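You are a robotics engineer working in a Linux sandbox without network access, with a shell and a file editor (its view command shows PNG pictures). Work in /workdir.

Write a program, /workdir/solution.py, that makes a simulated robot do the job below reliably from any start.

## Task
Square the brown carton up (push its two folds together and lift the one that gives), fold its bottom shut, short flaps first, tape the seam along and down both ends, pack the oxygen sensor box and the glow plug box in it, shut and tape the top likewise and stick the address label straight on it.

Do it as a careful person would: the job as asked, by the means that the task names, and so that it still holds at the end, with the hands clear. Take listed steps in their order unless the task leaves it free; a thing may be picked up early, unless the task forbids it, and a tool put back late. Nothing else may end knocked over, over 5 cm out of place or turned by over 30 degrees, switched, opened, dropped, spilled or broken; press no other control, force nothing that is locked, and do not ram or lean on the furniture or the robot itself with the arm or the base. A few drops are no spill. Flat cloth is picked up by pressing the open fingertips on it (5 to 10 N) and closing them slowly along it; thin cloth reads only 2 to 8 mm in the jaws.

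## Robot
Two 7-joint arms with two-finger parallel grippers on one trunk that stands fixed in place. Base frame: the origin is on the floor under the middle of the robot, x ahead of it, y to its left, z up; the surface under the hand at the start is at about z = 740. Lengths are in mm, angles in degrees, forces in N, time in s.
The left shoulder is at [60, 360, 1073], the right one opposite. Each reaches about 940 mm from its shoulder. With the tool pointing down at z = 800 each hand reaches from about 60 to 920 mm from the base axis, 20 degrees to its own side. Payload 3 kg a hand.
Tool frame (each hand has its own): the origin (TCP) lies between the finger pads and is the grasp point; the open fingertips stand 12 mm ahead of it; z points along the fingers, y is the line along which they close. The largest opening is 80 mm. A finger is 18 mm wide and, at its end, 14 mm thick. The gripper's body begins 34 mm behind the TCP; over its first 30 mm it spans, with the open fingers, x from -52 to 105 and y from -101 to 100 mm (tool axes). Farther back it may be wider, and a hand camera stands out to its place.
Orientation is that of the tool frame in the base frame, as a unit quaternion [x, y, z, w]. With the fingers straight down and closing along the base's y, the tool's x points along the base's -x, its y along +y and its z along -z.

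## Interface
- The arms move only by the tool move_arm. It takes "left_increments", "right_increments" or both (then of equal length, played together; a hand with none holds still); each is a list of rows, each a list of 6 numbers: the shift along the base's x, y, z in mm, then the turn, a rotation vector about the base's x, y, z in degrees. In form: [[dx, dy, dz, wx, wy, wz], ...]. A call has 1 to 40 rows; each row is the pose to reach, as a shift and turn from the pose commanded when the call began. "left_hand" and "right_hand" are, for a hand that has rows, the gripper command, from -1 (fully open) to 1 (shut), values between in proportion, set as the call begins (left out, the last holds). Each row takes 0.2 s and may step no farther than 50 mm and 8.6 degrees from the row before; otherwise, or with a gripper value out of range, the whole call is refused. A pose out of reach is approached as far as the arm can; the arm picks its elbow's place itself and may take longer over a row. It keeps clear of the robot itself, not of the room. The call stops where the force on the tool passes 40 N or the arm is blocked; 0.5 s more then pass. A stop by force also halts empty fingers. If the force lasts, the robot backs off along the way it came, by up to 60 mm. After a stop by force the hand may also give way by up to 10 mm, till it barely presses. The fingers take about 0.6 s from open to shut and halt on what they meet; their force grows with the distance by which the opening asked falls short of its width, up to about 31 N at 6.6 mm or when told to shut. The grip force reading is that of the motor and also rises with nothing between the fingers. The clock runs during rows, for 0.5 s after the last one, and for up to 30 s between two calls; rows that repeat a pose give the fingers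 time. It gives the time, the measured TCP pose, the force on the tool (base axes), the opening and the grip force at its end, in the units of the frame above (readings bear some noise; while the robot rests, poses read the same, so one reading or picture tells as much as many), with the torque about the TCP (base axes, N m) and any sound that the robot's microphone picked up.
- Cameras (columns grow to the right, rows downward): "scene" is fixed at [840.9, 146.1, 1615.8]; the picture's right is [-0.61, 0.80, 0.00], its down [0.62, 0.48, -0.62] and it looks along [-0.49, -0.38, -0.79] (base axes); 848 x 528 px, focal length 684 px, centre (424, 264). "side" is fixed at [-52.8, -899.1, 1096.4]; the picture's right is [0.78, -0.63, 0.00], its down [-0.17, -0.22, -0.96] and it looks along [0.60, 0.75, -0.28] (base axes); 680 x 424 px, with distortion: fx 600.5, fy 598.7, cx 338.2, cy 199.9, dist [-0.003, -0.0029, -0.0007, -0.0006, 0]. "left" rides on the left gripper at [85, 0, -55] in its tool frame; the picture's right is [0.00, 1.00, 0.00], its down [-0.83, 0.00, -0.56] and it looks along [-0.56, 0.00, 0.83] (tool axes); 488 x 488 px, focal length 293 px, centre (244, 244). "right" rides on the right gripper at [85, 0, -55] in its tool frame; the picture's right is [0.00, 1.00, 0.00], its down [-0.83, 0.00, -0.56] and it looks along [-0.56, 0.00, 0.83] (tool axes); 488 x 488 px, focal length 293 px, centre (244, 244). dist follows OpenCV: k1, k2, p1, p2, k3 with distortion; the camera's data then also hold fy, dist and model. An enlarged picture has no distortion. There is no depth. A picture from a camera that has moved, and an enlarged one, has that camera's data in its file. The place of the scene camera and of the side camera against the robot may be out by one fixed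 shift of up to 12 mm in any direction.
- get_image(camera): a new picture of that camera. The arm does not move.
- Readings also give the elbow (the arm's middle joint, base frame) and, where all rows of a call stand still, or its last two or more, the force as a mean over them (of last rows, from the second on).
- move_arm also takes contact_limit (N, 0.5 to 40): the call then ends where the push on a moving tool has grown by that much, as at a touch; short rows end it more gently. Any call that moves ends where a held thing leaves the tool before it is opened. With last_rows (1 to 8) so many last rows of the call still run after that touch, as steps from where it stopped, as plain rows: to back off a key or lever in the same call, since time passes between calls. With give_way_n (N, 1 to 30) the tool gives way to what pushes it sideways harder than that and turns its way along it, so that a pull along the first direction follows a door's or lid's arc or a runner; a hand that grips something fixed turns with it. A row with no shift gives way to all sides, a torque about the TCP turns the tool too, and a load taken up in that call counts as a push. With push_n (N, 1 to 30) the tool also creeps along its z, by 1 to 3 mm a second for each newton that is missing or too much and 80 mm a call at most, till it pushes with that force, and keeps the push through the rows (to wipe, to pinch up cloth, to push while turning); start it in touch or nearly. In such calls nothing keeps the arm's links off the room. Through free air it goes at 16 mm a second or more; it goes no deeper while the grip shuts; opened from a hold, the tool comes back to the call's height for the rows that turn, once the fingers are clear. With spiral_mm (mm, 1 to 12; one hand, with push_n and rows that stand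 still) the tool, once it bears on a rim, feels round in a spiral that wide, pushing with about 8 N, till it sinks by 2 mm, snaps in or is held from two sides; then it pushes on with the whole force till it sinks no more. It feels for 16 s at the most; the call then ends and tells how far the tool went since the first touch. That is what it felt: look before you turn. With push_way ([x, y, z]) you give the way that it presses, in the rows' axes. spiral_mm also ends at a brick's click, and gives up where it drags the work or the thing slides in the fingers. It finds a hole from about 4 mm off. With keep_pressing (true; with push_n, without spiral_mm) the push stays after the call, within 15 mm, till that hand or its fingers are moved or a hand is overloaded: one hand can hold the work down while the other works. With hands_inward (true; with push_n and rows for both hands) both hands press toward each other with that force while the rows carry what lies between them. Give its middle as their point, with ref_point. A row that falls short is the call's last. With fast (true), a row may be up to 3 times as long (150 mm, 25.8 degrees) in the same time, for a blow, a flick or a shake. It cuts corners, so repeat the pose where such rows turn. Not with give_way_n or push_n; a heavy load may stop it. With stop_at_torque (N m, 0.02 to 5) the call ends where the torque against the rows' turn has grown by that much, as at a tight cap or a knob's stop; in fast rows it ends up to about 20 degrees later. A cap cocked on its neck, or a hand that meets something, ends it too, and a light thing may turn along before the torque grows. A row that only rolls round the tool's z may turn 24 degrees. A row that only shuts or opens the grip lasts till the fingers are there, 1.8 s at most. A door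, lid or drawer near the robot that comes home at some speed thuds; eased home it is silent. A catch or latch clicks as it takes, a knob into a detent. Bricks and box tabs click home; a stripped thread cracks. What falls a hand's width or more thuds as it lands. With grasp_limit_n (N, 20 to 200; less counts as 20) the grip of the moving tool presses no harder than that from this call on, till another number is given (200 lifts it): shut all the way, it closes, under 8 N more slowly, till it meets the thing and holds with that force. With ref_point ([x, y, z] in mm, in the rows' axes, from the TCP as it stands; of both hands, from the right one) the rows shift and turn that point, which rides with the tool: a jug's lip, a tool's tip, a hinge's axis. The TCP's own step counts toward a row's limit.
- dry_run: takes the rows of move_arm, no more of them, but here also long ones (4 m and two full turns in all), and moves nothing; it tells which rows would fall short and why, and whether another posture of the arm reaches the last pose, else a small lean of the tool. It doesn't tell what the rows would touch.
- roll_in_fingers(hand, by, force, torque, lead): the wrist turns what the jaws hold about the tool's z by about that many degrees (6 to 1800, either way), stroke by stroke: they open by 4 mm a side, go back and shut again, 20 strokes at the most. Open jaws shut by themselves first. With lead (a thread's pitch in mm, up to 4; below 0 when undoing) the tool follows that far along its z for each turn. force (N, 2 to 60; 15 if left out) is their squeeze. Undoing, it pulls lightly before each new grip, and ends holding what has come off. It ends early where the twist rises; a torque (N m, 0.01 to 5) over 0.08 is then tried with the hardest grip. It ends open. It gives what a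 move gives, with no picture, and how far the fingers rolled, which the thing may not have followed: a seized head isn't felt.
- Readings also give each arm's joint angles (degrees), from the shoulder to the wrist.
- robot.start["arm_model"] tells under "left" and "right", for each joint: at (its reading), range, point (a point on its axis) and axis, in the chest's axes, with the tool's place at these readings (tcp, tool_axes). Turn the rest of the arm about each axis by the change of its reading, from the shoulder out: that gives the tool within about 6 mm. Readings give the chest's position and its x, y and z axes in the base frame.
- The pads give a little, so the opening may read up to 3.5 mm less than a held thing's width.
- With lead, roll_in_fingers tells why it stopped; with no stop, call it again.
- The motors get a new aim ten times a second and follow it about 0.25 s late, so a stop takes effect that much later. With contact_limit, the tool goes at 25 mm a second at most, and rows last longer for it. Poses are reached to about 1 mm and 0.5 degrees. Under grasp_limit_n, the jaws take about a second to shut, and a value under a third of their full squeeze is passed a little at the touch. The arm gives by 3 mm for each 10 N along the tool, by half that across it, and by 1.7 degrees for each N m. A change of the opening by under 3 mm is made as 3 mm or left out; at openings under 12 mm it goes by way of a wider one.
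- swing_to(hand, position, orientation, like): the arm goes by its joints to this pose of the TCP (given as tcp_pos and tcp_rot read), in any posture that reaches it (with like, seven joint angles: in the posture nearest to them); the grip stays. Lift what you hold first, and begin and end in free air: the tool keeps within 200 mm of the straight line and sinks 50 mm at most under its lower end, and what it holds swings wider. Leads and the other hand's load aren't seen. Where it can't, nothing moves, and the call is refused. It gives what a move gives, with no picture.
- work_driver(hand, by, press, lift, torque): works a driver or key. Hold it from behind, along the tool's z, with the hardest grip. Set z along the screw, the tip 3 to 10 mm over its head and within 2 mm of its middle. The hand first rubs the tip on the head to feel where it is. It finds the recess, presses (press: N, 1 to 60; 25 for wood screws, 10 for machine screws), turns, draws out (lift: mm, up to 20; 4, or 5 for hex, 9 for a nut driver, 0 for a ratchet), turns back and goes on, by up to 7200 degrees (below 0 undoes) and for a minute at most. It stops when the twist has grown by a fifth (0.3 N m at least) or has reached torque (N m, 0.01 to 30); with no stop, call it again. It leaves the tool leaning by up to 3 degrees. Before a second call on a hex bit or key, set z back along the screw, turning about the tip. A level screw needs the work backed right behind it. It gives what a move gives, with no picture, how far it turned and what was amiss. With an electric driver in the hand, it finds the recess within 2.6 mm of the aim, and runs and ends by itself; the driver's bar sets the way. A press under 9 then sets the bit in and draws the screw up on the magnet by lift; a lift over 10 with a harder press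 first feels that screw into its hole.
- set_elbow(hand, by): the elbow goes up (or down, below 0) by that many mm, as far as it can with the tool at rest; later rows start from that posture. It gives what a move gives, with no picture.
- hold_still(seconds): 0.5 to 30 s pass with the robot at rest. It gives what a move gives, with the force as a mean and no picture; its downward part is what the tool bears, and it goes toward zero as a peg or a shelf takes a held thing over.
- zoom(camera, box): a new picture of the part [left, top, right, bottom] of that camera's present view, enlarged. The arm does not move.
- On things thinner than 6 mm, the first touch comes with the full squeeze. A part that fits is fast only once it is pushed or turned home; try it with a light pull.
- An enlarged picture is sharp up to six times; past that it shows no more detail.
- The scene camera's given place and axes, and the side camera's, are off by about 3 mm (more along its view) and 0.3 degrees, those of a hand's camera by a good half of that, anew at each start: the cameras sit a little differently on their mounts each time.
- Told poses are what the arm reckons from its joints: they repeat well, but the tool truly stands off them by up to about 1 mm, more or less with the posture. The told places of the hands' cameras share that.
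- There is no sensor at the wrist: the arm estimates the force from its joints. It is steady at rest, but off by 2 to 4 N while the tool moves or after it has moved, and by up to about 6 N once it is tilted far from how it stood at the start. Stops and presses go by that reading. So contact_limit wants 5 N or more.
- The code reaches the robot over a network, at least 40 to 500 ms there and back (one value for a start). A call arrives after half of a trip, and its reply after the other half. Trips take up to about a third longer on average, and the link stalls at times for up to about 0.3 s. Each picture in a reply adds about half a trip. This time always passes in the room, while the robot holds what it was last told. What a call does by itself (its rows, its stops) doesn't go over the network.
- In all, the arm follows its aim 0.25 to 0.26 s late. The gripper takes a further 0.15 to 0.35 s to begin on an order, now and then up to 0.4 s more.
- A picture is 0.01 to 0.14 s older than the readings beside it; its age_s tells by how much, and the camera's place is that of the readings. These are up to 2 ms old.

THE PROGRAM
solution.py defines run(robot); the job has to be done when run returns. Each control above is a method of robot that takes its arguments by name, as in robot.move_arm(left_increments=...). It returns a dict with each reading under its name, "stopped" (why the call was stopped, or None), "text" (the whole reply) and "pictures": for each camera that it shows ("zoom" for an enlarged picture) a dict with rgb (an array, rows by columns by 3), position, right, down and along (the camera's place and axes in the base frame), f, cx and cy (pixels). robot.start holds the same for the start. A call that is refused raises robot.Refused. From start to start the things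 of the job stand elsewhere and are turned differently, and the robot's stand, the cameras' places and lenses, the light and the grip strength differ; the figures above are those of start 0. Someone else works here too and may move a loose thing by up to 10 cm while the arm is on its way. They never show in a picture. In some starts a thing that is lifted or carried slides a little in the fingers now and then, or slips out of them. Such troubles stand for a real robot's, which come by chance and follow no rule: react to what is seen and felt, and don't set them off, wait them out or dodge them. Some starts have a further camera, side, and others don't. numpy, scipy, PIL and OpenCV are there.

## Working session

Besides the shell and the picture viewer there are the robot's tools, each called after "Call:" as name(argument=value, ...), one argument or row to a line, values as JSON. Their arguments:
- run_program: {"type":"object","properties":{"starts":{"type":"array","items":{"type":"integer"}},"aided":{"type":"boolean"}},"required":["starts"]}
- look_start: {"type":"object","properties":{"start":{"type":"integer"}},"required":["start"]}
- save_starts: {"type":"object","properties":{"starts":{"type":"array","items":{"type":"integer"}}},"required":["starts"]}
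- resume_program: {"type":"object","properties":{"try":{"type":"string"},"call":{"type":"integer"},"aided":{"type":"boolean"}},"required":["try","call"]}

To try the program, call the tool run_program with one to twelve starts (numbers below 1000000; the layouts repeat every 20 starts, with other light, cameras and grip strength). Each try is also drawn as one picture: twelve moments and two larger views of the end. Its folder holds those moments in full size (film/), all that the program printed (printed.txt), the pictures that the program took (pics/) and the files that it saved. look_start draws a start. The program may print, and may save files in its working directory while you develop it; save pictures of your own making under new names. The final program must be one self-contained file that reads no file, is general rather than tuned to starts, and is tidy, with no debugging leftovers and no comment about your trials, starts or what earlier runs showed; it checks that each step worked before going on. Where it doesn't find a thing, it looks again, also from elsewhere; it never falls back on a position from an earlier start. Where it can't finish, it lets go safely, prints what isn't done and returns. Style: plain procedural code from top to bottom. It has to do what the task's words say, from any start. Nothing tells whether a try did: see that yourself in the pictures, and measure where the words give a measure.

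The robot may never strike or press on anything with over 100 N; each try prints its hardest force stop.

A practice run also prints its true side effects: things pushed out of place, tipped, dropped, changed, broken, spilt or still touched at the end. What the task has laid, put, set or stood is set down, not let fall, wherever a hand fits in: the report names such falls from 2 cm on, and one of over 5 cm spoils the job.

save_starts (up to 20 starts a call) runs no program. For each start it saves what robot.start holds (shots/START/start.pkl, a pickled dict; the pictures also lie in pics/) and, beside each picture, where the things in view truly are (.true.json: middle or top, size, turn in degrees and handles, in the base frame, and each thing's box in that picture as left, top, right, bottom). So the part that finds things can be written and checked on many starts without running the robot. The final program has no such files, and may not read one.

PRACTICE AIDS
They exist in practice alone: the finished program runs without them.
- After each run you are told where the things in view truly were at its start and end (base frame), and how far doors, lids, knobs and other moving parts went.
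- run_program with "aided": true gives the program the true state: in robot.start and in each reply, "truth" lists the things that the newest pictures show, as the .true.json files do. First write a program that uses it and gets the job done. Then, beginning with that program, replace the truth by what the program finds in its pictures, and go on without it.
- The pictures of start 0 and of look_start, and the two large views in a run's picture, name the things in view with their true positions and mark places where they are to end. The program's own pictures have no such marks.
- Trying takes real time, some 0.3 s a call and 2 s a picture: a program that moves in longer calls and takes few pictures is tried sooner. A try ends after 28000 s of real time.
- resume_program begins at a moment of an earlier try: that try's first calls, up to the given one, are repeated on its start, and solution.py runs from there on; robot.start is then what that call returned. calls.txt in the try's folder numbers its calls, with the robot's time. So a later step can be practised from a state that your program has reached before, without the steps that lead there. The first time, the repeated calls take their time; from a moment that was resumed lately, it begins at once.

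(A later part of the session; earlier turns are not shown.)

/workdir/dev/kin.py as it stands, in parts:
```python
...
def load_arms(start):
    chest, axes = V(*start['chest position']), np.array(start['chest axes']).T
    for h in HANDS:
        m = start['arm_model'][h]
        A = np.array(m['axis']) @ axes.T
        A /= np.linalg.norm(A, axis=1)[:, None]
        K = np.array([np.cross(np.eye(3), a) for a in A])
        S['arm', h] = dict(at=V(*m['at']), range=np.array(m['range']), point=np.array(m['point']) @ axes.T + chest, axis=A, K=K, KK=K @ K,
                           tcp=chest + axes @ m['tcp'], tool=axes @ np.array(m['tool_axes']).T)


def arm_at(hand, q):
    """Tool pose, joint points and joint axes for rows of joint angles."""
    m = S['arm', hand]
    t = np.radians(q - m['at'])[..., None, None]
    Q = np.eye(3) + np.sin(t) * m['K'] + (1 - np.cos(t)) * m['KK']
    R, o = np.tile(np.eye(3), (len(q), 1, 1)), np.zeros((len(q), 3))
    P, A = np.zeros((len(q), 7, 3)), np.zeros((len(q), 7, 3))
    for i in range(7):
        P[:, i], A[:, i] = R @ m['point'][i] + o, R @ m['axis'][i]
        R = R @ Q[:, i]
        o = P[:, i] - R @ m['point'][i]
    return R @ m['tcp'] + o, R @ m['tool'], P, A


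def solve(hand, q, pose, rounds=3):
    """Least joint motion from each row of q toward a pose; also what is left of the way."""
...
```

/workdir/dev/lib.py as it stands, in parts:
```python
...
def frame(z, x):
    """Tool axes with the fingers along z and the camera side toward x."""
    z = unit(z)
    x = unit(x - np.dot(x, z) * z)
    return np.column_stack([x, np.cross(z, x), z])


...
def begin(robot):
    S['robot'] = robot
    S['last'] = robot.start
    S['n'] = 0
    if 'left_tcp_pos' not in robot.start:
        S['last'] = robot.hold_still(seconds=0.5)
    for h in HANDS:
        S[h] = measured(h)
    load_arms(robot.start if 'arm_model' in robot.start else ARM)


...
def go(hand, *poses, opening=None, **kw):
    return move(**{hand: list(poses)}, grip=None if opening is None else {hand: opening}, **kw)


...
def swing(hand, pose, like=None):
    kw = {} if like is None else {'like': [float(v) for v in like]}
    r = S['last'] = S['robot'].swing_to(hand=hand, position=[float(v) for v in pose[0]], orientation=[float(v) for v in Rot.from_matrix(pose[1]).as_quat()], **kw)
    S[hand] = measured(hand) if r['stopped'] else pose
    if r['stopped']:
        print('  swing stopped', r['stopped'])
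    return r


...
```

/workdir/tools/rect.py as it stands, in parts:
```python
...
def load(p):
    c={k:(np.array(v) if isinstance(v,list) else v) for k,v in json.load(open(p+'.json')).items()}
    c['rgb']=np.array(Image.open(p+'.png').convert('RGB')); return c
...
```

View /workdir/out/t.png

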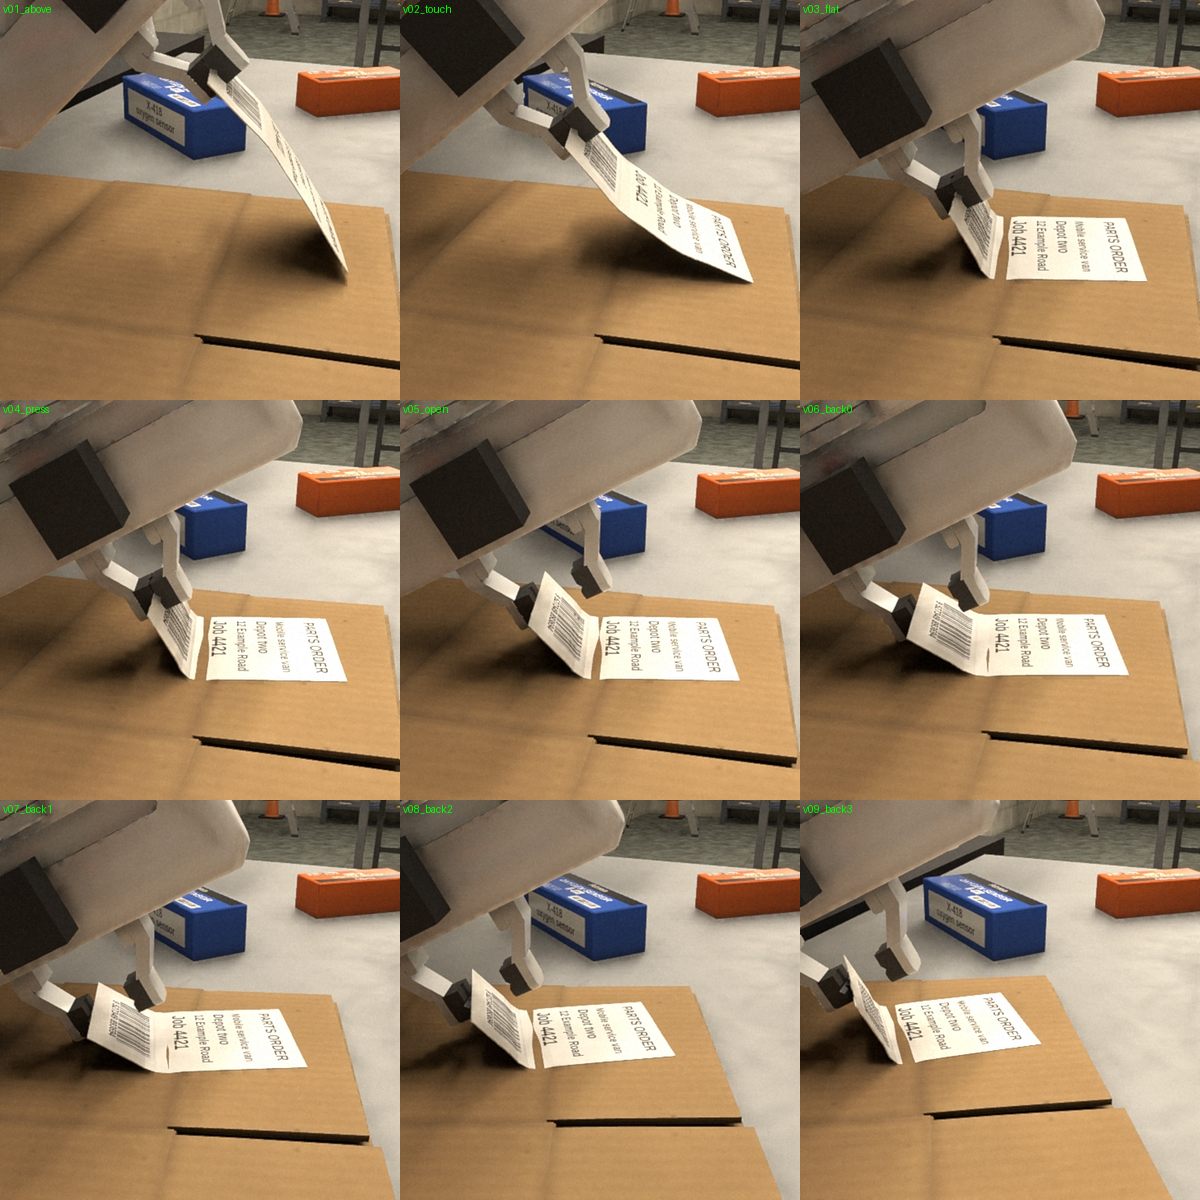

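```bash
cd /workdir
mkdir -p src; cat > src/1_core.py <<'EOF'
"""Erect, tape, pack, shut and label a carton with two arms.

Poses are 4 x 4 matrices in the base frame (mm). Each two-handed stroke is laid out in the
carton's own frame; a model of the arms then picks the place on the table where it fits.
"""
import itertools

import cv2
import numpy as np
from scipy.spatial.transform import Rotation

X, Y, Z = np.eye(3)
HANDS = ('left', 'right')
SIDE = {'left': 1, 'right': -1}
TABLE = 740.0

bot = {}      # the robot, its last reply, the poses commanded and the sounds heard
world = {}    # where things were last seen


class Trouble(Exception):
    """A step did not go as it should."""


# ------------------------------------------------------------------ geometry
def sin(degrees):
    return np.sin(np.radians(degrees))


def cos(degrees):
    return np.cos(np.radians(degrees))


def unit(v):
    return np.asarray(v, float) / np.linalg.norm(v)


def shift(v):
    T = np.eye(4)
    T[:3, 3] = v
    return T


def turn(axis, degrees):
    T = np.eye(4)
    T[:3, :3] = Rotation.from_rotvec(np.radians(degrees) * np.asarray(axis, float)).as_matrix()
    return T


def place(x, y, azimuth, height=0.0):
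    return shift((x, y, TABLE + height)) @ turn(Z, azimuth)


def tool(at, fingers, camera):
    """The tool pose at a point, with the fingers one way and the camera's side toward another."""
    T = shift(at)
    T[:3, 2] = unit(fingers)
    T[:3, 1] = unit(np.cross(fingers, camera))
    T[:3, 0] = np.cross(T[:3, 1], T[:3, 2])
    return T


def raised(T, by):
    return shift(Z * by) @ T


def azimuth(T):
    return np.degrees(np.arctan2(T[..., 1, 0], T[..., 0, 0]))


def apply(T, points):
    return points @ np.swapaxes(T[..., :3, :3], -1, -2) + T[..., None, :3, 3]


def twist(a, b):
    """The turn from pose a to pose b, as a rotation vector in degrees."""
    return np.degrees(Rotation.from_matrix(b[..., :3, :3] @ np.swapaxes(a[..., :3, :3], -1, -2)).as_rotvec())


def blend(a, b, part):
    T = np.array(a)
    T[..., :3, :3] = Rotation.from_rotvec(np.radians(twist(a, b)) * part).as_matrix() @ a[..., :3, :3]
    T[..., :3, 3] += (b[..., :3, 3] - a[..., :3, 3]) * part
    return T


def filled(path, step, swivel):
    """The path with poses put in between; each of its entries is a stack of poses."""
    rows = [path[0]]
    for a, b in zip(path, path[1:]):
        way = np.linalg.norm(b[..., :3, 3] - a[..., :3, 3], axis=-1).max()
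        count = int(np.ceil(max(1, way / step, np.linalg.norm(twist(a, b), axis=-1).max() / swivel)))
        rows += [blend(a, b, k / count) for k in range(1, count + 1)]
    return rows


# ------------------------------------------------------------------ moving
def call(control, **arguments):
    reply = getattr(bot['robot'], control)(**arguments)
    if 'left_tcp_pos' in reply:
        bot['reply'] = reply
    for line in reply.get('text', '').splitlines():
        if line.startswith('heard:'):
            bot['heard'] += line[6:].replace(',', ' ').split()
    return reply


def reading(hand, name):
    return np.array(bot['reply'][hand + '_' + name], float)


def measured(hand):
    T = shift(reading(hand, 'tcp_pos'))
    T[:3, :3] = Rotation.from_quat(reading(hand, 'tcp_rot')).as_matrix()
    return T


def move(paths, speed=50.0, swivel=25.0, opening=None, **options):
    """Take the hands through their poses together, at no more than speed mm/s and swivel degrees/s."""
    hands = list(paths)
    keys = np.stack([[bot[h], *np.reshape(paths[h], (-1, 4, 4))] for h in hands], axis=1)
    rows = filled(keys, speed / 5, swivel / 5)[1:]
    size = min(40, int(850 / swivel))
    for first in range(0, len(rows), size):
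        part = np.array(rows[first:first + size])
        for i, h in enumerate(hands):
            options[h + '_increments'] = np.hstack([part[:, i, :3, 3] - bot[h][:3, 3], twist(bot[h], part[:, i])]).round(3).tolist()
            if opening is not None:
                options[h + '_hand'] = 1 - opening / 40
        reply = call('move_arm', **options)
        short = 'out of reach' in reply['text']
        for i, h in enumerate(hands):
            bot[h] = measured(h) if reply['stopped'] or short or 'push_n' in options else part[-1, i]
        if reply['stopped'] and 'as much as was asked' in reply['stopped']:
            return True
        if reply['stopped'] or short:
            raise Trouble(reply['stopped'] or 'a pose was out of reach')
    return False


def stroke(frame, paths, rows=slice(None), **options):
    """Play some of the poses of a stroke that is laid out in a frame."""
    return move({h: frame @ np.array(p)[rows] for h, p in paths.items()}, **options)


def nudge(hands, way, **options):
    return move({h: shift(way) @ bot[h] for h in hands}, **options)


def jaws(hands, opening, **options):
    move({h: [bot[h]] * 4 for h in hands}, opening=opening, **options)
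EOF
cat > src/2_arms.py <<'EOF'


# ------------------------------------------------------------------ a model of the arms
# Balls (x, y, z, radius) that cover a hand in its tool frame; the first four are its fingers.
HAND = np.array([(0, y, z, r) for y, z, r in ((-27, 2, 10), (27, 2, 10), (-33, -20, 12), (33, -20, 12))]
                + [(0, y, -52, 18) for y in range(-84, 85, 24)] + [(0, y, -76, 25) for y in range(-76, 77, 38)]
                + [(-39, 0, -60, 15), (-39, 0, -72, 15), (100, 0, -67, 19), (65, 0, -80, 14), (0, 0, -135, 48),
                   (15, 68, -132, 27), (15, -68, -132, 27), (0, 0, -195, 52), (0, 0, -235, 54)], float)
NO_LOAD = np.zeros((0, 4))
USUAL_JOINTS = np.array([0, 0, 0, 120, 0, 60, -45.0])


def load_arms(start):
    chest, axes = np.array(start['chest position']), np.array(start['chest axes']).T
    for h in HANDS:
        model = start['arm_model'][h]
        axis = np.array([unit(axes @ a) for a in model['axis']])
        tip = shift(chest + axes @ model['tcp'])
        tip[:3, :3] = Rotation.from_matrix(axes @ np.array(model['tool_axes']).T).as_matrix()
        bot[h, 'arm'] = dict(at=np.array(model['at']), range=np.array(model['range']).T, axis=axis, tip=tip,
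                             point=np.array(model['point']) @ axes.T + chest, cross=np.array([np.cross(np.eye(3), a) for a in axis]))


def forward(hand, joints):
    """Tool poses, joint points and joint axes for rows of joint angles."""
    arm = bot[hand, 'arm']
    angle = (joints - arm['at'])[..., None, None]
    turns = np.eye(3) + sin(angle) * arm['cross'] + (1 - cos(angle)) * (arm['cross'] @ arm['cross'])
    T = np.tile(np.eye(4), (len(joints), 1, 1))
    points, axes = np.zeros((2, len(joints), 7, 3))
    for i in range(7):
        points[:, i], axes[:, i] = T[:, :3, :3] @ arm['point'][i] + T[:, :3, 3], T[:, :3, :3] @ arm['axis'][i]
        T[:, :3, :3] = T[:, :3, :3] @ turns[:, i]
        T[:, :3, 3] = points[:, i] - T[:, :3, :3] @ arm['point'][i]
    return T @ arm['tip'], points, axes


def inverse(hand, joints, goals, rounds):
    """The least joint motion toward the goals, and by how many mm they are still missed."""
    for i in range(rounds + 1):
        T, points, axes = forward(hand, joints)
        M = goals[:, :3, :3] @ np.swapaxes(T[:, :3, :3], 1, 2)
        spin = (M - np.swapaxes(M, 1, 2))[:, [2, 0, 1], [1, 2, 0]] / 2
        size = np.linalg.norm(spin, axis=1) + 1e-9
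        spin *= (np.arctan2(size, (np.trace(M, axis1=1, axis2=2) - 1) / 2) / size)[:, None]
        error = np.hstack([(goals[:, :3, 3] - T[:, :3, 3]) / 1000, spin])
        if i == rounds:
            return joints, np.linalg.norm(error * [1000, 1000, 1000, 200, 200, 200], axis=1)
        J = np.concatenate([np.cross(axes, T[:, None, :3, 3] - points) / 1000, axes], axis=2)
        change = np.degrees(J @ np.linalg.solve(np.swapaxes(J, 1, 2) @ J + 1e-5 * np.eye(6), error[..., None]))[..., 0]
        change *= np.minimum(1, 30 / (np.abs(change).max(axis=1, keepdims=True) + 1e-9))
        joints = np.clip(joints + change, *bot[hand, 'arm']['range'])


def balls(hand, joints, load=NO_LOAD):
    """Balls that cover hand, load and arm (the six last are its fixed stand), for joint angles of any shape."""
    T, P, A = forward(hand, joints.reshape(-1, 7))
    ahead = A[:, 4] * np.sign(np.sum(A[:, 4] * (P[:, 4] - P[:, 3]), axis=1, keepdims=True))
    links = [(P[:, 4] - ahead * d + A[:, 5] * s, r) for d, s, r in
             ((0, 0, 58), (0, 70, 58), (65, 90, 34), (120, 82, 32), (175, 50, 48), (230, 0, 60), (310, 0, 60))]
    links += [(P[:, 3] + A[:, 3] * s, 62) for s in (-55, 55)] + [(P[:, 0] + (P[:, 2] - P[:, 0]) * t, 62) for t in (0.85, 0.6)]
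    links += [(P[:, 0] + (P[:, 2] - P[:, 0]) * 0.35, 62)] + [(P[:, 1] + A[:, 1] * s, 62) for s in (-70, 70)]
    links += [(P[:, 0] - Z * d, 75) for d in (0, 100, 200)]
    held = np.vstack([HAND, load])
    middles = np.concatenate([apply(T, held[:, :3]), np.stack([c for c, r in links], axis=1)], axis=1)
    radii = np.r_[held[:, 3], [r for c, r in links]]
    return middles.reshape(*joints.shape[:-1], -1, 3), radii


def gap(a, b):
    """The least distance between two sets of balls."""
    square = (a[0] ** 2).sum(-1)[..., :, None] + (b[0] ** 2).sum(-1)[..., None, :] - 2 * a[0] @ np.swapaxes(b[0], -1, -2)
    return (np.sqrt(np.maximum(square, 0)) - a[1][:, None] - b[1]).min(axis=(-1, -2))


def clearance(middles, radii, ignore=()):
    """The least distance of balls from the things that stand on the table."""
    least = np.full(middles.shape[:-2], 1000.0)
    for name, blocks in world['blocks'].items():
        for T, half in blocks if name not in ignore else ():
            out = np.abs((middles - T[:3, 3]) @ T[:3, :3]) - half
            distance = np.linalg.norm(np.maximum(out, 0), axis=-1) + np.minimum(out.max(axis=-1), 0)
            least = np.minimum(least, (distance - radii).min(axis=-1))
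    return least


def lack(have, want):
    """A cost that is nil where there is as much room as wanted, and 10 where there is none."""
    return 10 * (np.maximum(want - have, 0) / want) ** 2


def other(hand):
    return HANDS[1 - HANDS.index(hand)]


def arm_now(hand):
    return balls(hand, reading(hand, 'joint angles'), bot[hand, 'load'])


def follow(hand, rows, seeds, ignore=('carton',), load=NO_LOAD, beside=None):
    """For each column of rows of tool poses: the cost of the best posture that follows it, and its joint angles."""
    count = rows.shape[1]
    spread = np.random.default_rng(0).uniform(-1, 1, (seeds, 7)) * [50, 20, 50, 20, 110, 30, 0]
    spread[:2] = 0
    spread[:, 6] = np.resize([-75, 75], seeds)
    joints = np.tile(USUAL_JOINTS + spread, (count, 1))
    joints[:, 0] -= SIDE[hand] * np.repeat(np.degrees(np.arctan2(rows[0, :, 1, 3] * SIDE[hand] - 360, rows[0, :, 0, 3])), seeds)
    goals = np.repeat(rows, seeds, axis=1)
    joints, miss = inverse(hand, joints, goals[0], 18)
    track = [joints]
    for goal in goals[1:]:
        joints, missed = inverse(hand, joints, goal, 3)
        miss = np.maximum(miss, missed)
        track.append(joints)
    track = np.array(track)
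    low, high = bot[hand, 'arm']['range']
    cost = 10 * np.maximum(miss - 1, 0) + lack(np.minimum(track - low, high - track).min(axis=(0, 2)), 10)
    cost += np.maximum(np.abs(np.diff(track, axis=0, prepend=track[:1])).max(axis=(0, 2)) - 25, 0) / 2
    cost += np.abs(track[..., [0, 2]]).max(axis=(0, 2)) / 100
    alive = cost < 100
    if alive.any():
        middles, radii = balls(hand, track[:, alive], load)
        moving = middles[..., :-6, :], radii[:-6]
        stand = arm_now(other(hand))
        cost[alive] += lack(clearance(*moving, ignore).min(axis=0), 15)
        cost[alive] += lack((middles[..., 4:len(HAND), 2] - radii[4:len(HAND)]).min(axis=(0, 2)) - TABLE, 15)
        cost[alive] += lack((middles[..., -17:-8, 2] - radii[-17:-8]).min(axis=(0, 2)) - TABLE, 50)
        cost[alive] += lack(gap(moving, (stand[0][-6:], stand[1][-6:])).min(axis=0), 30)
        cost[alive] += lack(gap((middles[..., :-15, :], radii[:-15]), (middles[..., -6:, :], radii[-6:])).min(axis=0), 30)
        if beside is not None:
            cost[alive] += lack(gap(moving, (np.repeat(beside[0], seeds, axis=1)[:, alive], beside[1])).min(axis=0) + 5, 20)
    best = np.arange(count) * seeds + cost.reshape(count, seeds).argmin(axis=1)
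    return cost[best], track[:, best]


def rehearse(paths, seeds=4, loads={}, **options):
    """The cost of playing paths together, and the joint angles. A path's entries are poses or stacks of alternatives."""
    hands = list(paths)
    keys = np.concatenate([np.reshape(paths[h], (len(paths[h]), -1, 4, 4)) for h in hands], axis=1)
    rows = np.split(np.array(filled(keys, 70, 16)), len(hands), axis=1)
    total, tracks, beside = 0, {}, None
    for h, own in zip(hands, rows):
        cost, tracks[h] = follow(h, own, seeds, load=loads.get(h, NO_LOAD), beside=beside, **options)
        total = total + cost
        beside = balls(h, tracks[h], loads.get(h, NO_LOAD))
    return total, tracks


def at(frames, paths):
    """A stroke put into each of several frames."""
    return {h: np.asarray(frames) @ np.array(p)[:, None] for h, p in paths.items()}


def easiest(options, lay_out, **how):
    """The one of several options whose stroke the arms play most easily."""
    strokes = [lay_out(option) for option in options]
    cost = rehearse({h: np.stack([s[h] for s in strokes], axis=1) for h in strokes[0]}, **how)[0]
    return options[int(cost.argmin())]


# ------------------------------------------------------------------ going from one stroke to the next
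def swing(hand, joints):
    T = forward(hand, joints[None])[0][0]
    reply = call('swing_to', hand=hand, position=T[:3, 3].tolist(), like=joints.tolist(),
                 orientation=Rotation.from_matrix(T[:3, :3]).as_quat().tolist())
    bot[hand] = measured(hand)
    if reply['stopped']:
        raise Trouble(reply['stopped'])


def rest_joints(hand):
    return np.array([25 * SIDE[hand], -15, 0, 115, 0, 80, -20.0])


def room_on_way(legs):
    """The least room that swings by the joints, one after the other, leave to the things and the other arm."""
    now = {h: reading(h, 'joint angles') for h in HANDS}
    least = []
    for hand, joints in legs:
        middles, radii = balls(hand, np.linspace(now[hand], joints, 20), bot[hand, 'load'])
        moving = middles[:, :-6], radii[:-6]
        room = np.minimum(clearance(*moving), gap(moving, balls(other(hand), now[other(hand)], bot[other(hand), 'load'])) + 20)
        least.append(np.minimum(room, (moving[0][..., 2] - moving[1]).min(axis=1) - TABLE)[1:].min())
        now[hand] = joints
    return min(least)


def travel(goals):
    """Swing the arms to postures, directly where there is room, else by way of their rest."""
    direct = [[(h, goals[h]) for h in order] for order in itertools.permutations(goals)]
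    detours = [[(h, rest_joints(h)) for h in first] + legs
               for first in (['left'], ['right'], HANDS, HANDS[::-1]) for legs in direct]
    routes = [legs for legs in direct + detours if all(h in goals or not bot[h, 'busy'] for h, joints in legs)]
    refusal = None
    for attempt in range(4):
        legs = routes.pop(int(np.argmax([min(room_on_way(legs), 35) for legs in routes])))
        try:
            for hand, joints in legs:
                if np.abs(joints - reading(hand, 'joint angles')).max() > 1:
                    swing(hand, joints)
            return
        except bot['robot'].Refused as error:
            refusal = error
            if not routes:
                break
    raise Trouble('no way for the arm: %s' % refusal)


def rest(*hands):
    travel({h: rest_joints(h) for h in hands})


def take_up(frame, paths, **how):
    """Bring the hands to the start of a stroke, in postures that can play all of it."""
    cost, tracks = rehearse(at([frame], paths), seeds=40, **how)
    if cost[0] > 60:
        raise Trouble('the arms have no room for this')
    goals = {h: track[0, 0] for h, track in tracks.items()}
    for h in HANDS:
        if h not in goals and not bot[h, 'busy'] and gap(balls(other(h), tracks[other(h)]), arm_now(h)).min() < 60:
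            goals[h] = rest_joints(h)
    travel(goals)
    stroke(frame, paths, slice(1), speed=100)
EOF
python3 - <<'EOF'
exec(open('/workdir/src/1_core.py').read()); exec(open('/workdir/src/2_arms.py').read())
import pickle
st=pickle.load(open('/workdir/shots/0/start.pkl','rb'))
print(st.keys())
load_arms(st); bot['reply']=st
np.set_printoptions(precision=1,suppress=True,linewidth=150)
for h in HANDS:
    print(bot[h,'arm']['range'],bot[h,'arm']['axis'][0],reading(h,'joint angles'))
    for q in (reading(h,'joint angles'),rest_joints(h),rest_joints(h)*[-1,1,1,1,1,1,1]): print(forward(h,q[None])[0][0][:3].tolist().__repr__()[:0],forward(h,q[None])[0][0][:3,3],forward(h,q[None])[0][0][:3,2],forward(h,q[None])[0][0][:3,0])
EOF
```

```text
dict_keys(['stopped', 'text', 't', 'left_tcp_pos', 'left_tcp_rot', 'left_force', 'left_wrist_torque', 'left_opening', 'left_gripper_force', 'left_joint angles', 'left_elbow', 'right_tcp_pos', 'right_tcp_rot', 'right_force', 'right_wrist_torque', 'right_opening', 'right_gripper_force', 'right_joint angles', 'right_elbow', 'chest position', 'chest axes', 'pictures', 'arm_model'])
[[-164.  -99. -164.    6. -164.  -33. -209.]
 [ 164.   99.  164.  174.  164.  179.  119.]] [ 0.  0. -1.] [ 35.1 -13.    6.4 135.1   1.7  57.8  40.5]
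 [ 408.    49.4 1057.6] [ 0. -0. -1.] [-1. -0. -0.]
 [ 493.4  158.1 1207. ] [-0.  0. -1.] [-0.7  0.7  0. ]
 [ 493.2  562.5 1207. ] [-0. -0. -1.] [-1.  -0.1  0. ]
[[-164.  -99. -164.    6. -164.  -33. -209.]
 [ 164.   99.  164.  174.  164.  179.  119.]] [0. 0. 1.] [ -9.2 -14.7   0.9 140.    0.3  54.8  -8.5]
 [ 503.7 -424.2 1037.8] [-0.  0. -1.] [-1. -0.  0.]
 [ 493.7 -561.9 1207. ] [ 0.  0. -1.] [-1.   0.1 -0. ]
 [ 493.5 -157.5 1207. ] [ 0.  0. -1.] [-0.7 -0.7 -0. ]
```

```bash
cd /workdir; python3 - <<'EOF'
import re
p='/workdir/src/2_arms.py'; s=open(p).read()
s=s.replace("joints[:, 0] -= SIDE[hand] * np.repeat(np.degrees(np.arctan2(rows[0, :, 1, 3] * SIDE[hand] - 360, rows[0, :, 0, 3])), seeds)",
 "joints[:, 0] += np.repeat(np.degrees(np.arctan2(360 - rows[0, :, 1, 3] * SIDE[hand], rows[0, :, 0, 3])), seeds)")
s=s.replace('''def rest_joints(hand):
    return np.array([25 * SIDE[hand], -15, 0, 115, 0, 80, -20.0])


''','').replace("rest_joints(h)","REST")
s=s.replace("USUAL_JOINTS = np.array([0, 0, 0, 120, 0, 60, -45.0])","USUAL_JOINTS = np.array([0, 0, 0, 120, 0, 60, -45.0])\nREST = np.array([-20, -20, 0, 120, 0, 80, -20.0])")
open(p,'w').write(s)
EOF
cat > src/3_strokes.py <<'EOF'


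# ------------------------------------------------------------------ the carton and the strokes that work it
# The carton's frame lies in the middle of its walls, x along the seam and z toward the end that is worked on.
BOARD = 3.5
LENGTH, WIDTH, FLAP = 240.0, 170.0, 86.0
HALF = np.array([LENGTH / 2 + BOARD, WIDTH / 2 + BOARD, 52.3])     # outside, when shut
SHORT_HINGE = np.array([(LENGTH + BOARD) / 2, 0, 46.0])
LONG_HINGE = np.array([0, (WIDTH + BOARD) / 2, 50.0])
RIM = 137.0                                                       # the height of open flaps
TIP, PAD = 12.0, 14.0                                             # a finger's reach past the TCP and its thickness

# The tape gun's frame lies in the middle of its outline, x toward the nose and z along the roll's axle.
ROLLER, ROLLER_RADIUS = np.array([141.5, -50.5, 0]), 12.0
ROLL, ROLL_RADIUS = np.array([36.0, 9.0, 0]), 53.5
GUN_HALF_HEIGHT = 29.0
GUN = np.array([(x, -16.5, 0, 16) for x in range(-140, -20, 25)] + [(105, -35, -10, 24), (141.5, -50.5, 14, 13), (141.5, -50.5, -14, 13)]
               + [(36 + 26 * cos(a), 9 + 26 * sin(a), 0, 33) for a in range(0, 360, 60)], float)

LABEL_LENGTH, LABEL_WIDTH, FEEDER_HEIGHT = 114.0, 76.0, 75.0


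def corners(low, high):
    return np.array(list(itertools.product(*zip(low, high))), float)


def paired(rows):
    """Paths for both hands from rows of (left, right) poses."""
    return dict(zip(HANDS, map(list, zip(*rows))))


def flat_press():
    """Fingertips down on the flat carton, in a frame under its middle with x toward its left fold."""
    return {h: [tool((80 * SIDE[h], 0, z + TIP), -Z, X * SIDE[h]) for z in (200, 50, 14)] for h in HANDS}


def fold_poses(angle, squeeze, press=None):
    """Fingers at the two folds of a carton opened by an angle; with press, the right hand also bears on its top."""
    block_in, block_up = 43.0, 58.0
    backstop = min(-BOARD * sin(angle), ((block_up - 1.5) * cos(angle) - BOARD) / sin(angle) - block_in)
    fold = (LENGTH + WIDTH) / 2 - np.interp(angle, [15, 55, 90], [0, 30, 100])
    left = tool((fold - backstop - squeeze + 9, 0, 2 + TIP), -Z, X)
    lean = np.interp(angle, [25, 80], [0, 35])
    out, down = np.array([-cos(lean), 0, sin(lean)]), np.array([-sin(lean), 0, -cos(lean)])
    corner = np.array([fold - LENGTH - WIDTH * cos(angle), 0, BOARD + WIDTH * sin(angle)])
    skin = BOARD * max(sin(angle - lean), sin(lean)) - squeeze
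    depth = 7.4 if press is None else block_up - (BOARD - press + (block_in - skin) * sin(lean)) / cos(lean)
    return left, tool(corner + down * (depth - TIP) + out * (skin + 9), down, out)


def squaring():
    """Down beside the folds, squeeze, and lift the right fold until the walls stand."""
    beside = fold_poses(2, -7)
    rows = [[raised(T, z) for T in beside] for z in (200, 70, 0)]
    rows += [fold_poses(a, np.interp(a, [8, 20, 40], [6, 3, 0.7])) for a in (2, 5, 8, 14, 20, 30, 40, 50, 60, 70, 80, 86)]
    return paired(rows + [fold_poses(90, 0.7, press=2.5)])


def overbending():
    """Board springs back, so the walls are pushed on past square and eased back."""
    there = [fold_poses(a, 1.0, press=2.5)[1] for a in (90, 97, 105, 115, 125, 135)]
    back = [fold_poses(a, -8.0, press=-1.0)[1] for a in (125, 115, 105, 97, 88)]
    return {'right': there + back + [shift((-40, 0, 60)) @ back[-1], shift((-40, 0, 160)) @ back[-1]]}


def tips_on_walls(axis, spot, camera, clear):
    """Flat fingertips on two opposite walls, or that far clear of them."""
    return [tool(spot + axis * side * (HALF @ axis + TIP + clear), -axis * side, camera) for side in (1, -1)]


def carried(start, end, lift, outline, count=6):
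    """Frames from start to end that keep the lowest corner of the outline just over the table."""
    frames = [blend(start, end, part) for part in np.linspace(0, 1, count)]
    return [raised(T, TABLE + lift - apply(T, outline)[:, 2].min()) for T in frames] + [end]


def rolling(start, end, axis, spot, camera, outline):
    """Squeeze two walls between the fingertips, roll the carton from start to end in the air and let go."""
    def hold(frame, clear, up=0):
        return [raised(frame @ T, up) for T in tips_on_walls(axis, spot, camera, clear)]
    rows = [hold(start, 35, 200), hold(start, 20), hold(start, 4), hold(start, -3.5)]
    rows += [hold(frame, -3.5) for frame in carried(start, end, 12, outline)]
    return paired(rows + [hold(end, 8), hold(end, 15, 70), hold(end, 40, 220)])


def carrying(start, end, flap, offset, spread):
    """Pinch the two long flaps, carry the carton from start to end and bend the flaps outward by spread."""
    def hold(frame, up=0, out=0):
        return [frame @ tool((offset * s, flap * s * (LONG_HINGE[1] + out), RIM - 14 + up), -Z, X * s * offset) for s in (1, -1)]
    rows = [hold(start, 120), hold(start, 45), hold(start), hold(start, 10), hold(blend(start, end, 0.5), 10), hold(end, 10), hold(end)]
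    return paired(rows + [hold(end, 0, spread), hold(end, 0, spread / 3), hold(end, 120, spread / 3)])


def flap_point(hinge, outward, angle, radius):
    """A point on the outer face of a flap that is folded in by an angle."""
    return hinge + (Z * cos(angle) - outward * sin(angle)) * radius + (outward * cos(angle) + Z * sin(angle)) * BOARD / 2


def short_flap_folding(camera):
    """One finger of each open hand takes a short flap far past flat, so that it springs back to flat."""
    def poses(angle, radius, up=0):
        reach = 40 + (PAD if angle <= 90 else 0)
        return [tool(flap_point(SHORT_HINGE * (s, 1, 1), X * s, angle, radius) + (reach * s, -33 * camera, TIP + up), -Z, Y * camera)
                for s in (1, -1)]
    rows = [poses(-14, 62, 140), poses(-14, 62, 45)] + [poses(a, 62) for a in (-14, 0, 15, 30, 45, 60, 75, 90)]
    rows += [poses(a, r) for a, r in ((105, 46), (120, 42), (135, 39), (150, 38), (162, 38), (140, 40), (115, 40), (91, 40))]
    return paired(rows + [poses(91, 40, 40), poses(91, 40, 200)])


def long_flap_folding():
    def poses(angle, up=0):
        lean = np.interp(angle, [0, 90], [8, 25])
        both = []
        for s in (1, -1):
            T = tool((0, 0, 0), -Z * cos(lean) - Y * s * sin(lean), Y * s)
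            face = Y * s * cos(angle) + Z * sin(angle)
            edges = apply(T, np.array([(-9, 0, TIP), (9, 0, TIP)]))
            point = flap_point(LONG_HINGE * (1, s, 1), Y * s, angle, 56) + (25 * s, 0, up)
            both.append(shift(point - edges[0] + face * max(0, (edges[0] - edges[1]) @ face)) @ T)
        return both
    rows = [poses(-32, 140), poses(-32, 55)] + [poses(a) for a in (-32, -15, 0, 15, 30, 45, 60, 75, 90, 70, 50, 30)]
    return paired(rows + [poses(10, 130)])


def gun_grip(lean, along=-45.0):
    """The tool pose in the gun's frame, with the hand leaning toward the end of the handle."""
    return shift((along, -16.5, 3)) @ turn(Y, -lean) @ tool((0, 0, 0), -Z, -X)


def gun_load(grip):
    return np.column_stack([apply(np.linalg.inv(grip), GUN[:, :3]), GUN[:, 3]])


def gun_at(x, height, lean):
    """The gun in the carton's frame: its roller over the seam at x, the handle leaning the way it goes, toward -x."""
    return shift((x, 0, HALF[2] + height)) @ tool((0, 0, 0), -Y, X * sin(lean) - Z * cos(lean)) @ shift(-ROLLER)


def holding(x, height, camera, y=0.0):
    """The fingertips on both long flaps, astride the seam."""
    return tool((x, y, HALF[2] + TIP + height), -Z, X * camera)


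def taping(grip, camera):
    """The main poses of laying the tape; the left hand holds the carton ahead of the gun, then behind it."""
    rows = [((-95, 110), (170, 100, 15)), ((-95, 0), (155, 20, 0)), ((-95, 0), (150, -50, -10)), ((-95, 0), (130, -50, -10)),
            ((-95, 0), (130, 9, -10)), ((-95, 0), (30, 9, 0)), ((-95, 30, 130), (30, 9, 0)), ((-20, 30, 220), (30, 9, 0)),
            ((80, 30, 220), (-115, 9, 55)), ((80, 0), (-115, 9, 55)), ((80, 0), (-130, -55, 55)), ((80, 0), (-165, -70, 30)),
            ((80, 110), (-175, 60, 30))]
    return paired([(holding(*hold[:2], camera, *hold[2:]), gun_at(*gun) @ grip) for hold, gun in rows])


def righting(start, end, lean, camera, outline):
    """The left hand pinches the upper flap of the carton that stands on a short wall, and tips it onto its bottom."""
    grip = tool((-SHORT_HINGE[0], 0, -125), Z * cos(lean) - Y * sin(lean), Y * camera)
    off = [grip @ shift((0, 0, -back)) for back in (40, 110)]
    path = [raised(start @ off[1], 50), start @ off[0], start @ grip] + [T @ grip for T in carried(start, end, 0, outline, 10)[1:-1]]
    return {'left': path + [end @ off[0], raised(end @ off[1], 50)]}
EOF
cat > tools/off.py <<'EOF'
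import glob,pickle,time,sys
for f in sorted(glob.glob('/workdir/src/[0-9]*.py')): exec(compile(open(f).read(),f,'exec'))
np.set_printoptions(precision=1,suppress=True,linewidth=200)
st=pickle.load(open('/workdir/shots/0/start.pkl','rb')); load_arms(st); bot['reply']=dict(st); world['blocks']={}
for h in HANDS: bot[h,'load']=NO_LOAD; bot[h,'busy']=False; bot['reply'][h+'_joint angles']=REST
def table(name,fn,xs,ys,azs):
    t=time.time(); C=[(x,y,a) for a in azs for x in xs for y in ys]
    cost=fn(C).reshape(len(azs),len(xs),len(ys))
    print('##',name,'%.1fs'%(time.time()-t),'cols y',ys,'az',azs)
    for i,x in enumerate(xs): print(x,' | '.join(''.join('%3s'%('#' if c>=99 else '%d'%c) for c in cost[k,i]) for k in range(len(azs))))
EOF
cat > out/o6.py <<'EOF'
exec(open('/workdir/tools/off.py').read())
xs=[380,440,500,560,620]; ys=[-60,-130,-200,-270]
for mid in (137,53):
  for lean,cam in ((25,1),(10,1),(25,-1)):
    g=gun_grip(lean)
    table('tape mid %d lean %d cam %d'%(mid,lean,cam),lambda C:rehearse(at([place(*c,mid) for c in C],taping(g,cam)),loads={'right':gun_load(g)})[0],xs,ys,[-10,5,20,35,50])
EOF
python3 out/o6.py
```

```text
## tape mid 137 lean 25 cam 1 0.5s cols y [-60, -130, -200, -270] az [-10, 5, 20, 35, 50]
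380   #  #  #  # |   #  #  #  # |   #  #  #  # |   #  # 65 17 |  26 34 47 52
440   #  #  #  # |   #  #  #  # |   #  #  # 44 |   # 40  7  8 |   9 22 35 38
500   #  #  #  # |   #  #  #  # |   #  #  #  # |   6  3  9 10 |   #  # 53  #
560   #  #  #  # |   #  #  #  # |   # 13  9  # |   #  #  #  # |   #  #  #  #
620   3  #  #  # |   #  #  #  # |   #  #  #  # |   #  #  #  # |   #  #  #  #
## tape mid 137 lean 10 cam 1 0.5s cols y [-60, -130, -200, -270] az [-10, 5, 20, 35, 50]
380   #  #  #  # |   #  #  #  # |   #  #  #  # |   #  # 59 17 |  19 35 47 53
440   #  #  #  # |   #  #  #  # |   #  #  # 35 |   7  9  7  8 |  19 25 36 39
500   #  #  #  # |   #  #  #  # |   # 43  6  # |   1  6 27 45 |   # 97  #  #
560   7  #  #  # |   #  #  #  # |   3  1  5  # |   #  #  #  # |   #  #  #  #
620   1  #  #  # |   #  #  #  # |   #  #  #  # |   #  #  #  # |   #  #  #  #
## tape mid 137 lean 25 cam -1 0.4s cols y [-60, -130, -200, -270] az [-10, 5, 20, 35, 50]
380   #  #  #  # |   #  #  #  # |   #  #  #  # |   #  # 56 17 |  21  #  #  #
440   #  #  #  # |   #  #  #  # |   #  #  # 44 |   # 40  3  1 |   9  7 13 18
500   #  #  #  # |   #  #  #  # |   #  #  #  # |   6  3  9 10 |   #  # 54  #
560   #  #  #  # |   #  #  #  # |   # 13  9  # |   #  #  #  # |   #  #  #  #
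620   2  #  #  # |   #  #  #  # |   #  #  #  # |   #  #  #  # |   #  #  #  #
## tape mid 53 lean 25 cam 1 0.4s cols y [-60, -130, -200, -270] az [-10, 5, 20, 35, 50]
380   #  #  #  # |   #  #  #  # |   #  #  #  # |   #  # 77 23 |  46 49 56 57
440   #  #  #  # |   #  #  #  # |   #  #  # 44 |   # 20 12 11 |  21 35 43 42
500   #  #  #  # |   #  #  #  # |   #  #  #  3 |   3  1  3  3 |   # 24  9 26
560   #  #  #  # |   #  #  #  # |   #  8  2  # |   #  #  #  # |   #  #  #  #
620   8  #  #  # |   #  #  #  # |   #  #  #  # |   #  #  #  # |   #  #  #  #
## tape mid 53 lean 10 cam 1 0.5s cols y [-60, -130, -200, -270] az [-10, 5, 20, 35, 50]
380   #  #  #  # |   #  #  #  # |   #  #  #  # |   # 70 68 24 |  42 50 57 58
440   #  #  #  # |   #  #  #  # |   #  #  # 36 |   3  7 12 11 |  22 36 44 43
500   #  #  #  # |   #  #  #  # |  10  7  2  2 |   1  1  4  5 |   # 62 36 34
560   5  #  #  # |   8  # 29  # |   2  1  1  # |   #  #  #  # |   #  #  #  #
620   1  #  #  # |   # 36  #  # |   #  #  #  # |   #  #  #  # |   #  #  #  #
## tape mid 53 lean 25 cam -1 0.4s cols y [-60, -130, -200, -270] az [-10, 5, 20, 35, 50]
380   #  #  #  # |   #  #  #  # |   #  #  #  # |   #  # 59  2 |  42 98  #  #
440   #  #  #  # |   #  #  #  # |   #  #  # 44 |   # 16  3  1 |   1  6 11 16
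500   #  #  #  # |   #  #  #  # |   #  #  #  2 |   3  0  0  1 |   # 24  2  9
560   #  #  #  # |   #  #  #  # |   #  7  2  # |   #  #  #  # |   #  #  #  #
620   7  #  #  # |   #  #  #  # |   #  #  #  # |   #  #  #  # |   #  #  #  #
```

```bash
cd /workdir; cat > out/o7.py <<'EOF'
exec(open('/workdir/tools/off.py').read())
xs=[400,450,500,550,600,650]; ys=[-60,-130,-200,-270]
def gg(lean,c): return shift((-45, -16.5, 3)) @ turn(Y, -lean) @ tool((0, 0, 0), -Z, X*c)
mid=137
for lean,c in ((10,-1),(10,1),(-10,1)):
    g=gg(lean,c); P=taping(g,-1)
    for nm,sl,seeds in (('first',slice(0,6),12),('last',slice(8,13),12),('all',slice(0,13),16)):
        table('%s lean %d c %d'%(nm,lean,c),lambda C:rehearse(at([place(*c,mid) for c in C],{'right':P['right'][sl]}),seeds=seeds,loads={'right':gun_load(g)})[0],xs,ys,[-10,5,20,35,50,65])
EOF
python3 out/o7.py
```

```text
## first lean 10 c -1 0.4s cols y [-60, -130, -200, -270] az [-10, 5, 20, 35, 50, 65]
400   0  0  0  0 |   0  0  0  0 |   0  0  0  0 |   0  0  0  0 |   0  0  0  0 |   0  0  0  0
450   0  0  0  0 |   0  0  0  0 |   0  0  0  0 |   0  0  0  0 |   0  0  0  0 |   1  0  0  0
500   0  0  0  0 |   0  0  0  0 |   0  0  0  0 |   0  0  0  0 |   #  0  0  0 |   #  #  0  0
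550   0  0  0  0 |   0  0  0  0 |   0  0  0  0 |   #  #  # 87 |   #  #  #  # |   #  #  #  #
600   0  0  0  0 |   0  0  0  0 |   #  #  #  # |   #  #  #  # |   #  #  #  # |   #  #  #  #
650   0  0  0  0 |   #  #  #  # |   #  #  #  # |   #  #  #  # |   #  #  #  # |   #  #  #  #
## last lean 10 c -1 0.3s cols y [-60, -130, -200, -270] az [-10, 5, 20, 35, 50, 65]
400   #  #  #  # |   #  #  #  # |   #  #  # 87 |   # 36 28  0 |   0  0  0  0 |   0  0  0  0
450   #  #  #  # |   #  #  #  # |   #  #  # 24 |   2  0  0  0 |   0  0  0  0 |   0  0  0  0
500   #  #  #  # |   #  #  #  # |   # 81  2  0 |   0  0  0  0 |   0  0  0  0 |   0  0  0  0
550   4  #  #  # |  48  #  #  6 |   1  0  0  0 |   0  0  0  0 |   0  0  0  0 |   0  0  0  0
600   0  3  #  # |   2  6  3  0 |   0  0  0  0 |   0  0  0  0 |   0  0  0  0 |   0  0  0  0
650   0  0  2  4 |   0  0  0  0 |   0  0  0  0 |   0  0  0  0 |   0  0  0  0 |   0  0  0  0
## all lean 10 c -1 0.8s cols y [-60, -130, -200, -270] az [-10, 5, 20, 35, 50, 65]
400   #  #  #  # |   #  #  #  # |   #  #  # 87 |   # 36 28  0 |   0  0  0  0 |   0  0  0  0
450   #  #  #  # |   #  #  #  # |   #  #  # 24 |   3  0  0  0 |   0  0  0  0 |   1  0  0  0
500   #  #  #  # |   #  #  #  # |   # 31  3  0 |   0  0  0  0 |   #  0  0  0 |   #  #  0  0
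550   6  #  #  # |   #  #  #  6 |   2  0  0  0 |   #  #  # 87 |   #  #  #  # |   #  #  #  #
600   0  8  #  # |   2  6  3  0 |   #  #  #  # |   #  #  #  # |   #  #  #  # |   #  #  #  #
650   0  0  3  4 |   #  #  #  # |   #  #  #  # |   #  #  #  # |   #  #  #  # |   #  #  #  #
## first lean 10 c 1 0.3s cols y [-60, -130, -200, -270] az [-10, 5, 20, 35, 50, 65]
400   0  0  0  0 |   0  0  0  0 |   0  0  0  0 |   0  0  0  0 |   0  0  0  0 |   0  0  0  0
450   0  0  0  0 |   0  0  0  0 |   0  0  0  0 |   0  0  0  0 |   0  0  0  0 |   #  0  0  0
500   0  0  0  0 |   0  0  0  0 |   0  0  0  0 |   0  0  0  0 |   #  0  0  0 |   #  #  0  0
550   0  0  0  0 |   0  0  0  0 |   0  0  0  0 |   #  #  # 82 |   #  #  #  # |   #  #  #  #
600   0  0  0  0 |   0  0  0  0 |   #  #  #  # |   #  #  #  # |   #  #  #  # |   #  #  #  #
650   0  0  0  0 |   #  #  #  # |   #  #  #  # |   #  #  #  # |   #  #  #  # |   #  #  #  #
## last lean 10 c 1 0.2s cols y [-60, -130, -200, -270] az [-10, 5, 20, 35, 50, 65]
400   #  #  #  # |   #  #  #  # |   #  #  # 89 |   # 40 34 34 |   0 16  5 11 |   0  3  #  #
450   #  #  #  # |   #  #  #  # |   #  #  # 25 |   5  1 11  7 |   0  0  0  # |   1  5 69 94
500   #  #  #  # |   #  #  #  # |   #  #  4  1 |   0  0  0  0 |   0  0 62  4 |   1  0  4  5
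550   #  #  #  # |   #  #  # 42 |   3  1  0  0 |   0  0  0  1 |   1  1  1  0 |   1  0  0  0
600   # 80  #  # |   7  6  5  1 |   0  0  0  0 |   0  0  1  1 |   1  1  1  0 |   #  7  2  0
650   # 13 90  4 |   3  0  0  0 |   0  0  0  0 |   1  1  1  1 |   1  1  # 39 |   6 39  #  #
## all lean 10 c 1 0.7s cols y [-60, -130, -200, -270] az [-10, 5, 20, 35, 50, 65]
400   #  #  #  # |   #  #  #  # |   #  #  # 89 |   # 37 31 34 |   1 16  5  1 |  18 51  1  1
450   #  #  #  # |   #  #  #  # |   #  #  # 25 |   4  1 11  7 |   0  0  1  1 |   #  # 48  2
500   #  #  #  # |   #  #  #  # |   # 43  3  0 |   0  0  1  1 |   #  # 47  3 |   #  #  # 65
550  49  #  #  # |   #  #  #  7 |   3  2  0  1 |   #  #  #  # |   #  #  #  # |   #  #  #  #
600  65 62  #  # |   4  6  4  1 |   #  #  #  # |   #  #  #  # |   #  #  #  # |   #  #  #  #
650  59  7  4  4 |   #  #  #  # |   #  #  #  # |   #  #  #  # |   #  #  #  # |   #  #  #  #
## first lean -10 c 1 0.3s cols y [-60, -130, -200, -270] az [-10, 5, 20, 35, 50, 65]
400   0  0  0  0 |   0  0  0  0 |   0  0  0  0 |   0  0  0  0 |   0  0  0  0 |   0  0  0  0
450   0  0  0  0 |   0  0  0  0 |   0  0  0  0 |   0  0  0  0 |   0  0  0  0 |   0  0  0  0
500   0  0  0  0 |   0  0  0  0 |   0  0  0  0 |   0  0  0  0 |  70  0  0  0 |   #  #  0  0
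550   0  0  0  0 |   0  0  0  0 |   0  0  0  0 |   # 28  0  0 |   #  #  #  # |   #  #  #  #
600   0  0  0  0 |   0  0  0  0 |   #  # 75  # |   #  #  #  # |   #  #  #  # |   #  #  #  #
650   0  0  0  0 |   #  #  #  # |   #  #  #  # |   #  #  #  # |   #  #  #  # |   #  #  #  #
## last lean -10 c 1 0.2s cols y [-60, -130, -200, -270] az [-10, 5, 20, 35, 50, 65]
400   #  #  #  # |   #  #  #  # |   #  # 69 84 |   4 29 94 30 |  16 31 89  # |   1  7 92  #
450   #  #  #  # |   #  #  #  # |  36  8 19 52 |   0 10 38  4 |   1  0  7 25 |   0  1  7  5
500   #  #  #  # |   #  #  #  3 |   2  1  1 18 |   0  1  2  0 |   1  0  0  0 |   0  0  0  0
550  15  #  #  # |   4  8  4  0 |   0  0  0  1 |   1  1  1  0 |   1  1  0  0 |   4  0  0  0
600  73  4  8  6 |   1  0  0  0 |   0  0  1  1 |   1  1  1  1 |   1  8  2  0 |   #  6  1  0
650  36 11  2  0 |   1  0  0  0 |   1  1  1  1 |   1  1  1  1 |  12  # 57  9 |   6 34 78 11
## all lean -10 c 1 0.7s cols y [-60, -130, -200, -270] az [-10, 5, 20, 35, 50, 65]
400   #  #  #  # |   #  #  #  # |   #  # 71 85 |   3 31 87 30 |  17 32  3  1 |   #  5  2  1
450   #  #  #  # |   #  #  #  # |  92 70 22 47 |   2  9 36  6 |   #  2  2  1 |   #  #  5  1
500   #  #  #  # |   #  # 73  9 |   5  3  1 17 |  77  3  3  1 |   #  #  5  1 |   # 76  # 10
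550   #  #  #  # |   # 10 10  1 |  10  1  1  1 |   #  #  8  1 |   #  #  #  # |   #  #  #  #
600   #  #  # 14 |   9  2  1  1 |   #  #  #  # |   #  #  #  # |   #  #  #  # |   #  #  #  #
650   #  # 96  2 |   #  #  #  # |   #  #  #  # |   #  #  #  # |   #  #  #  # |   #  #  #  #
```

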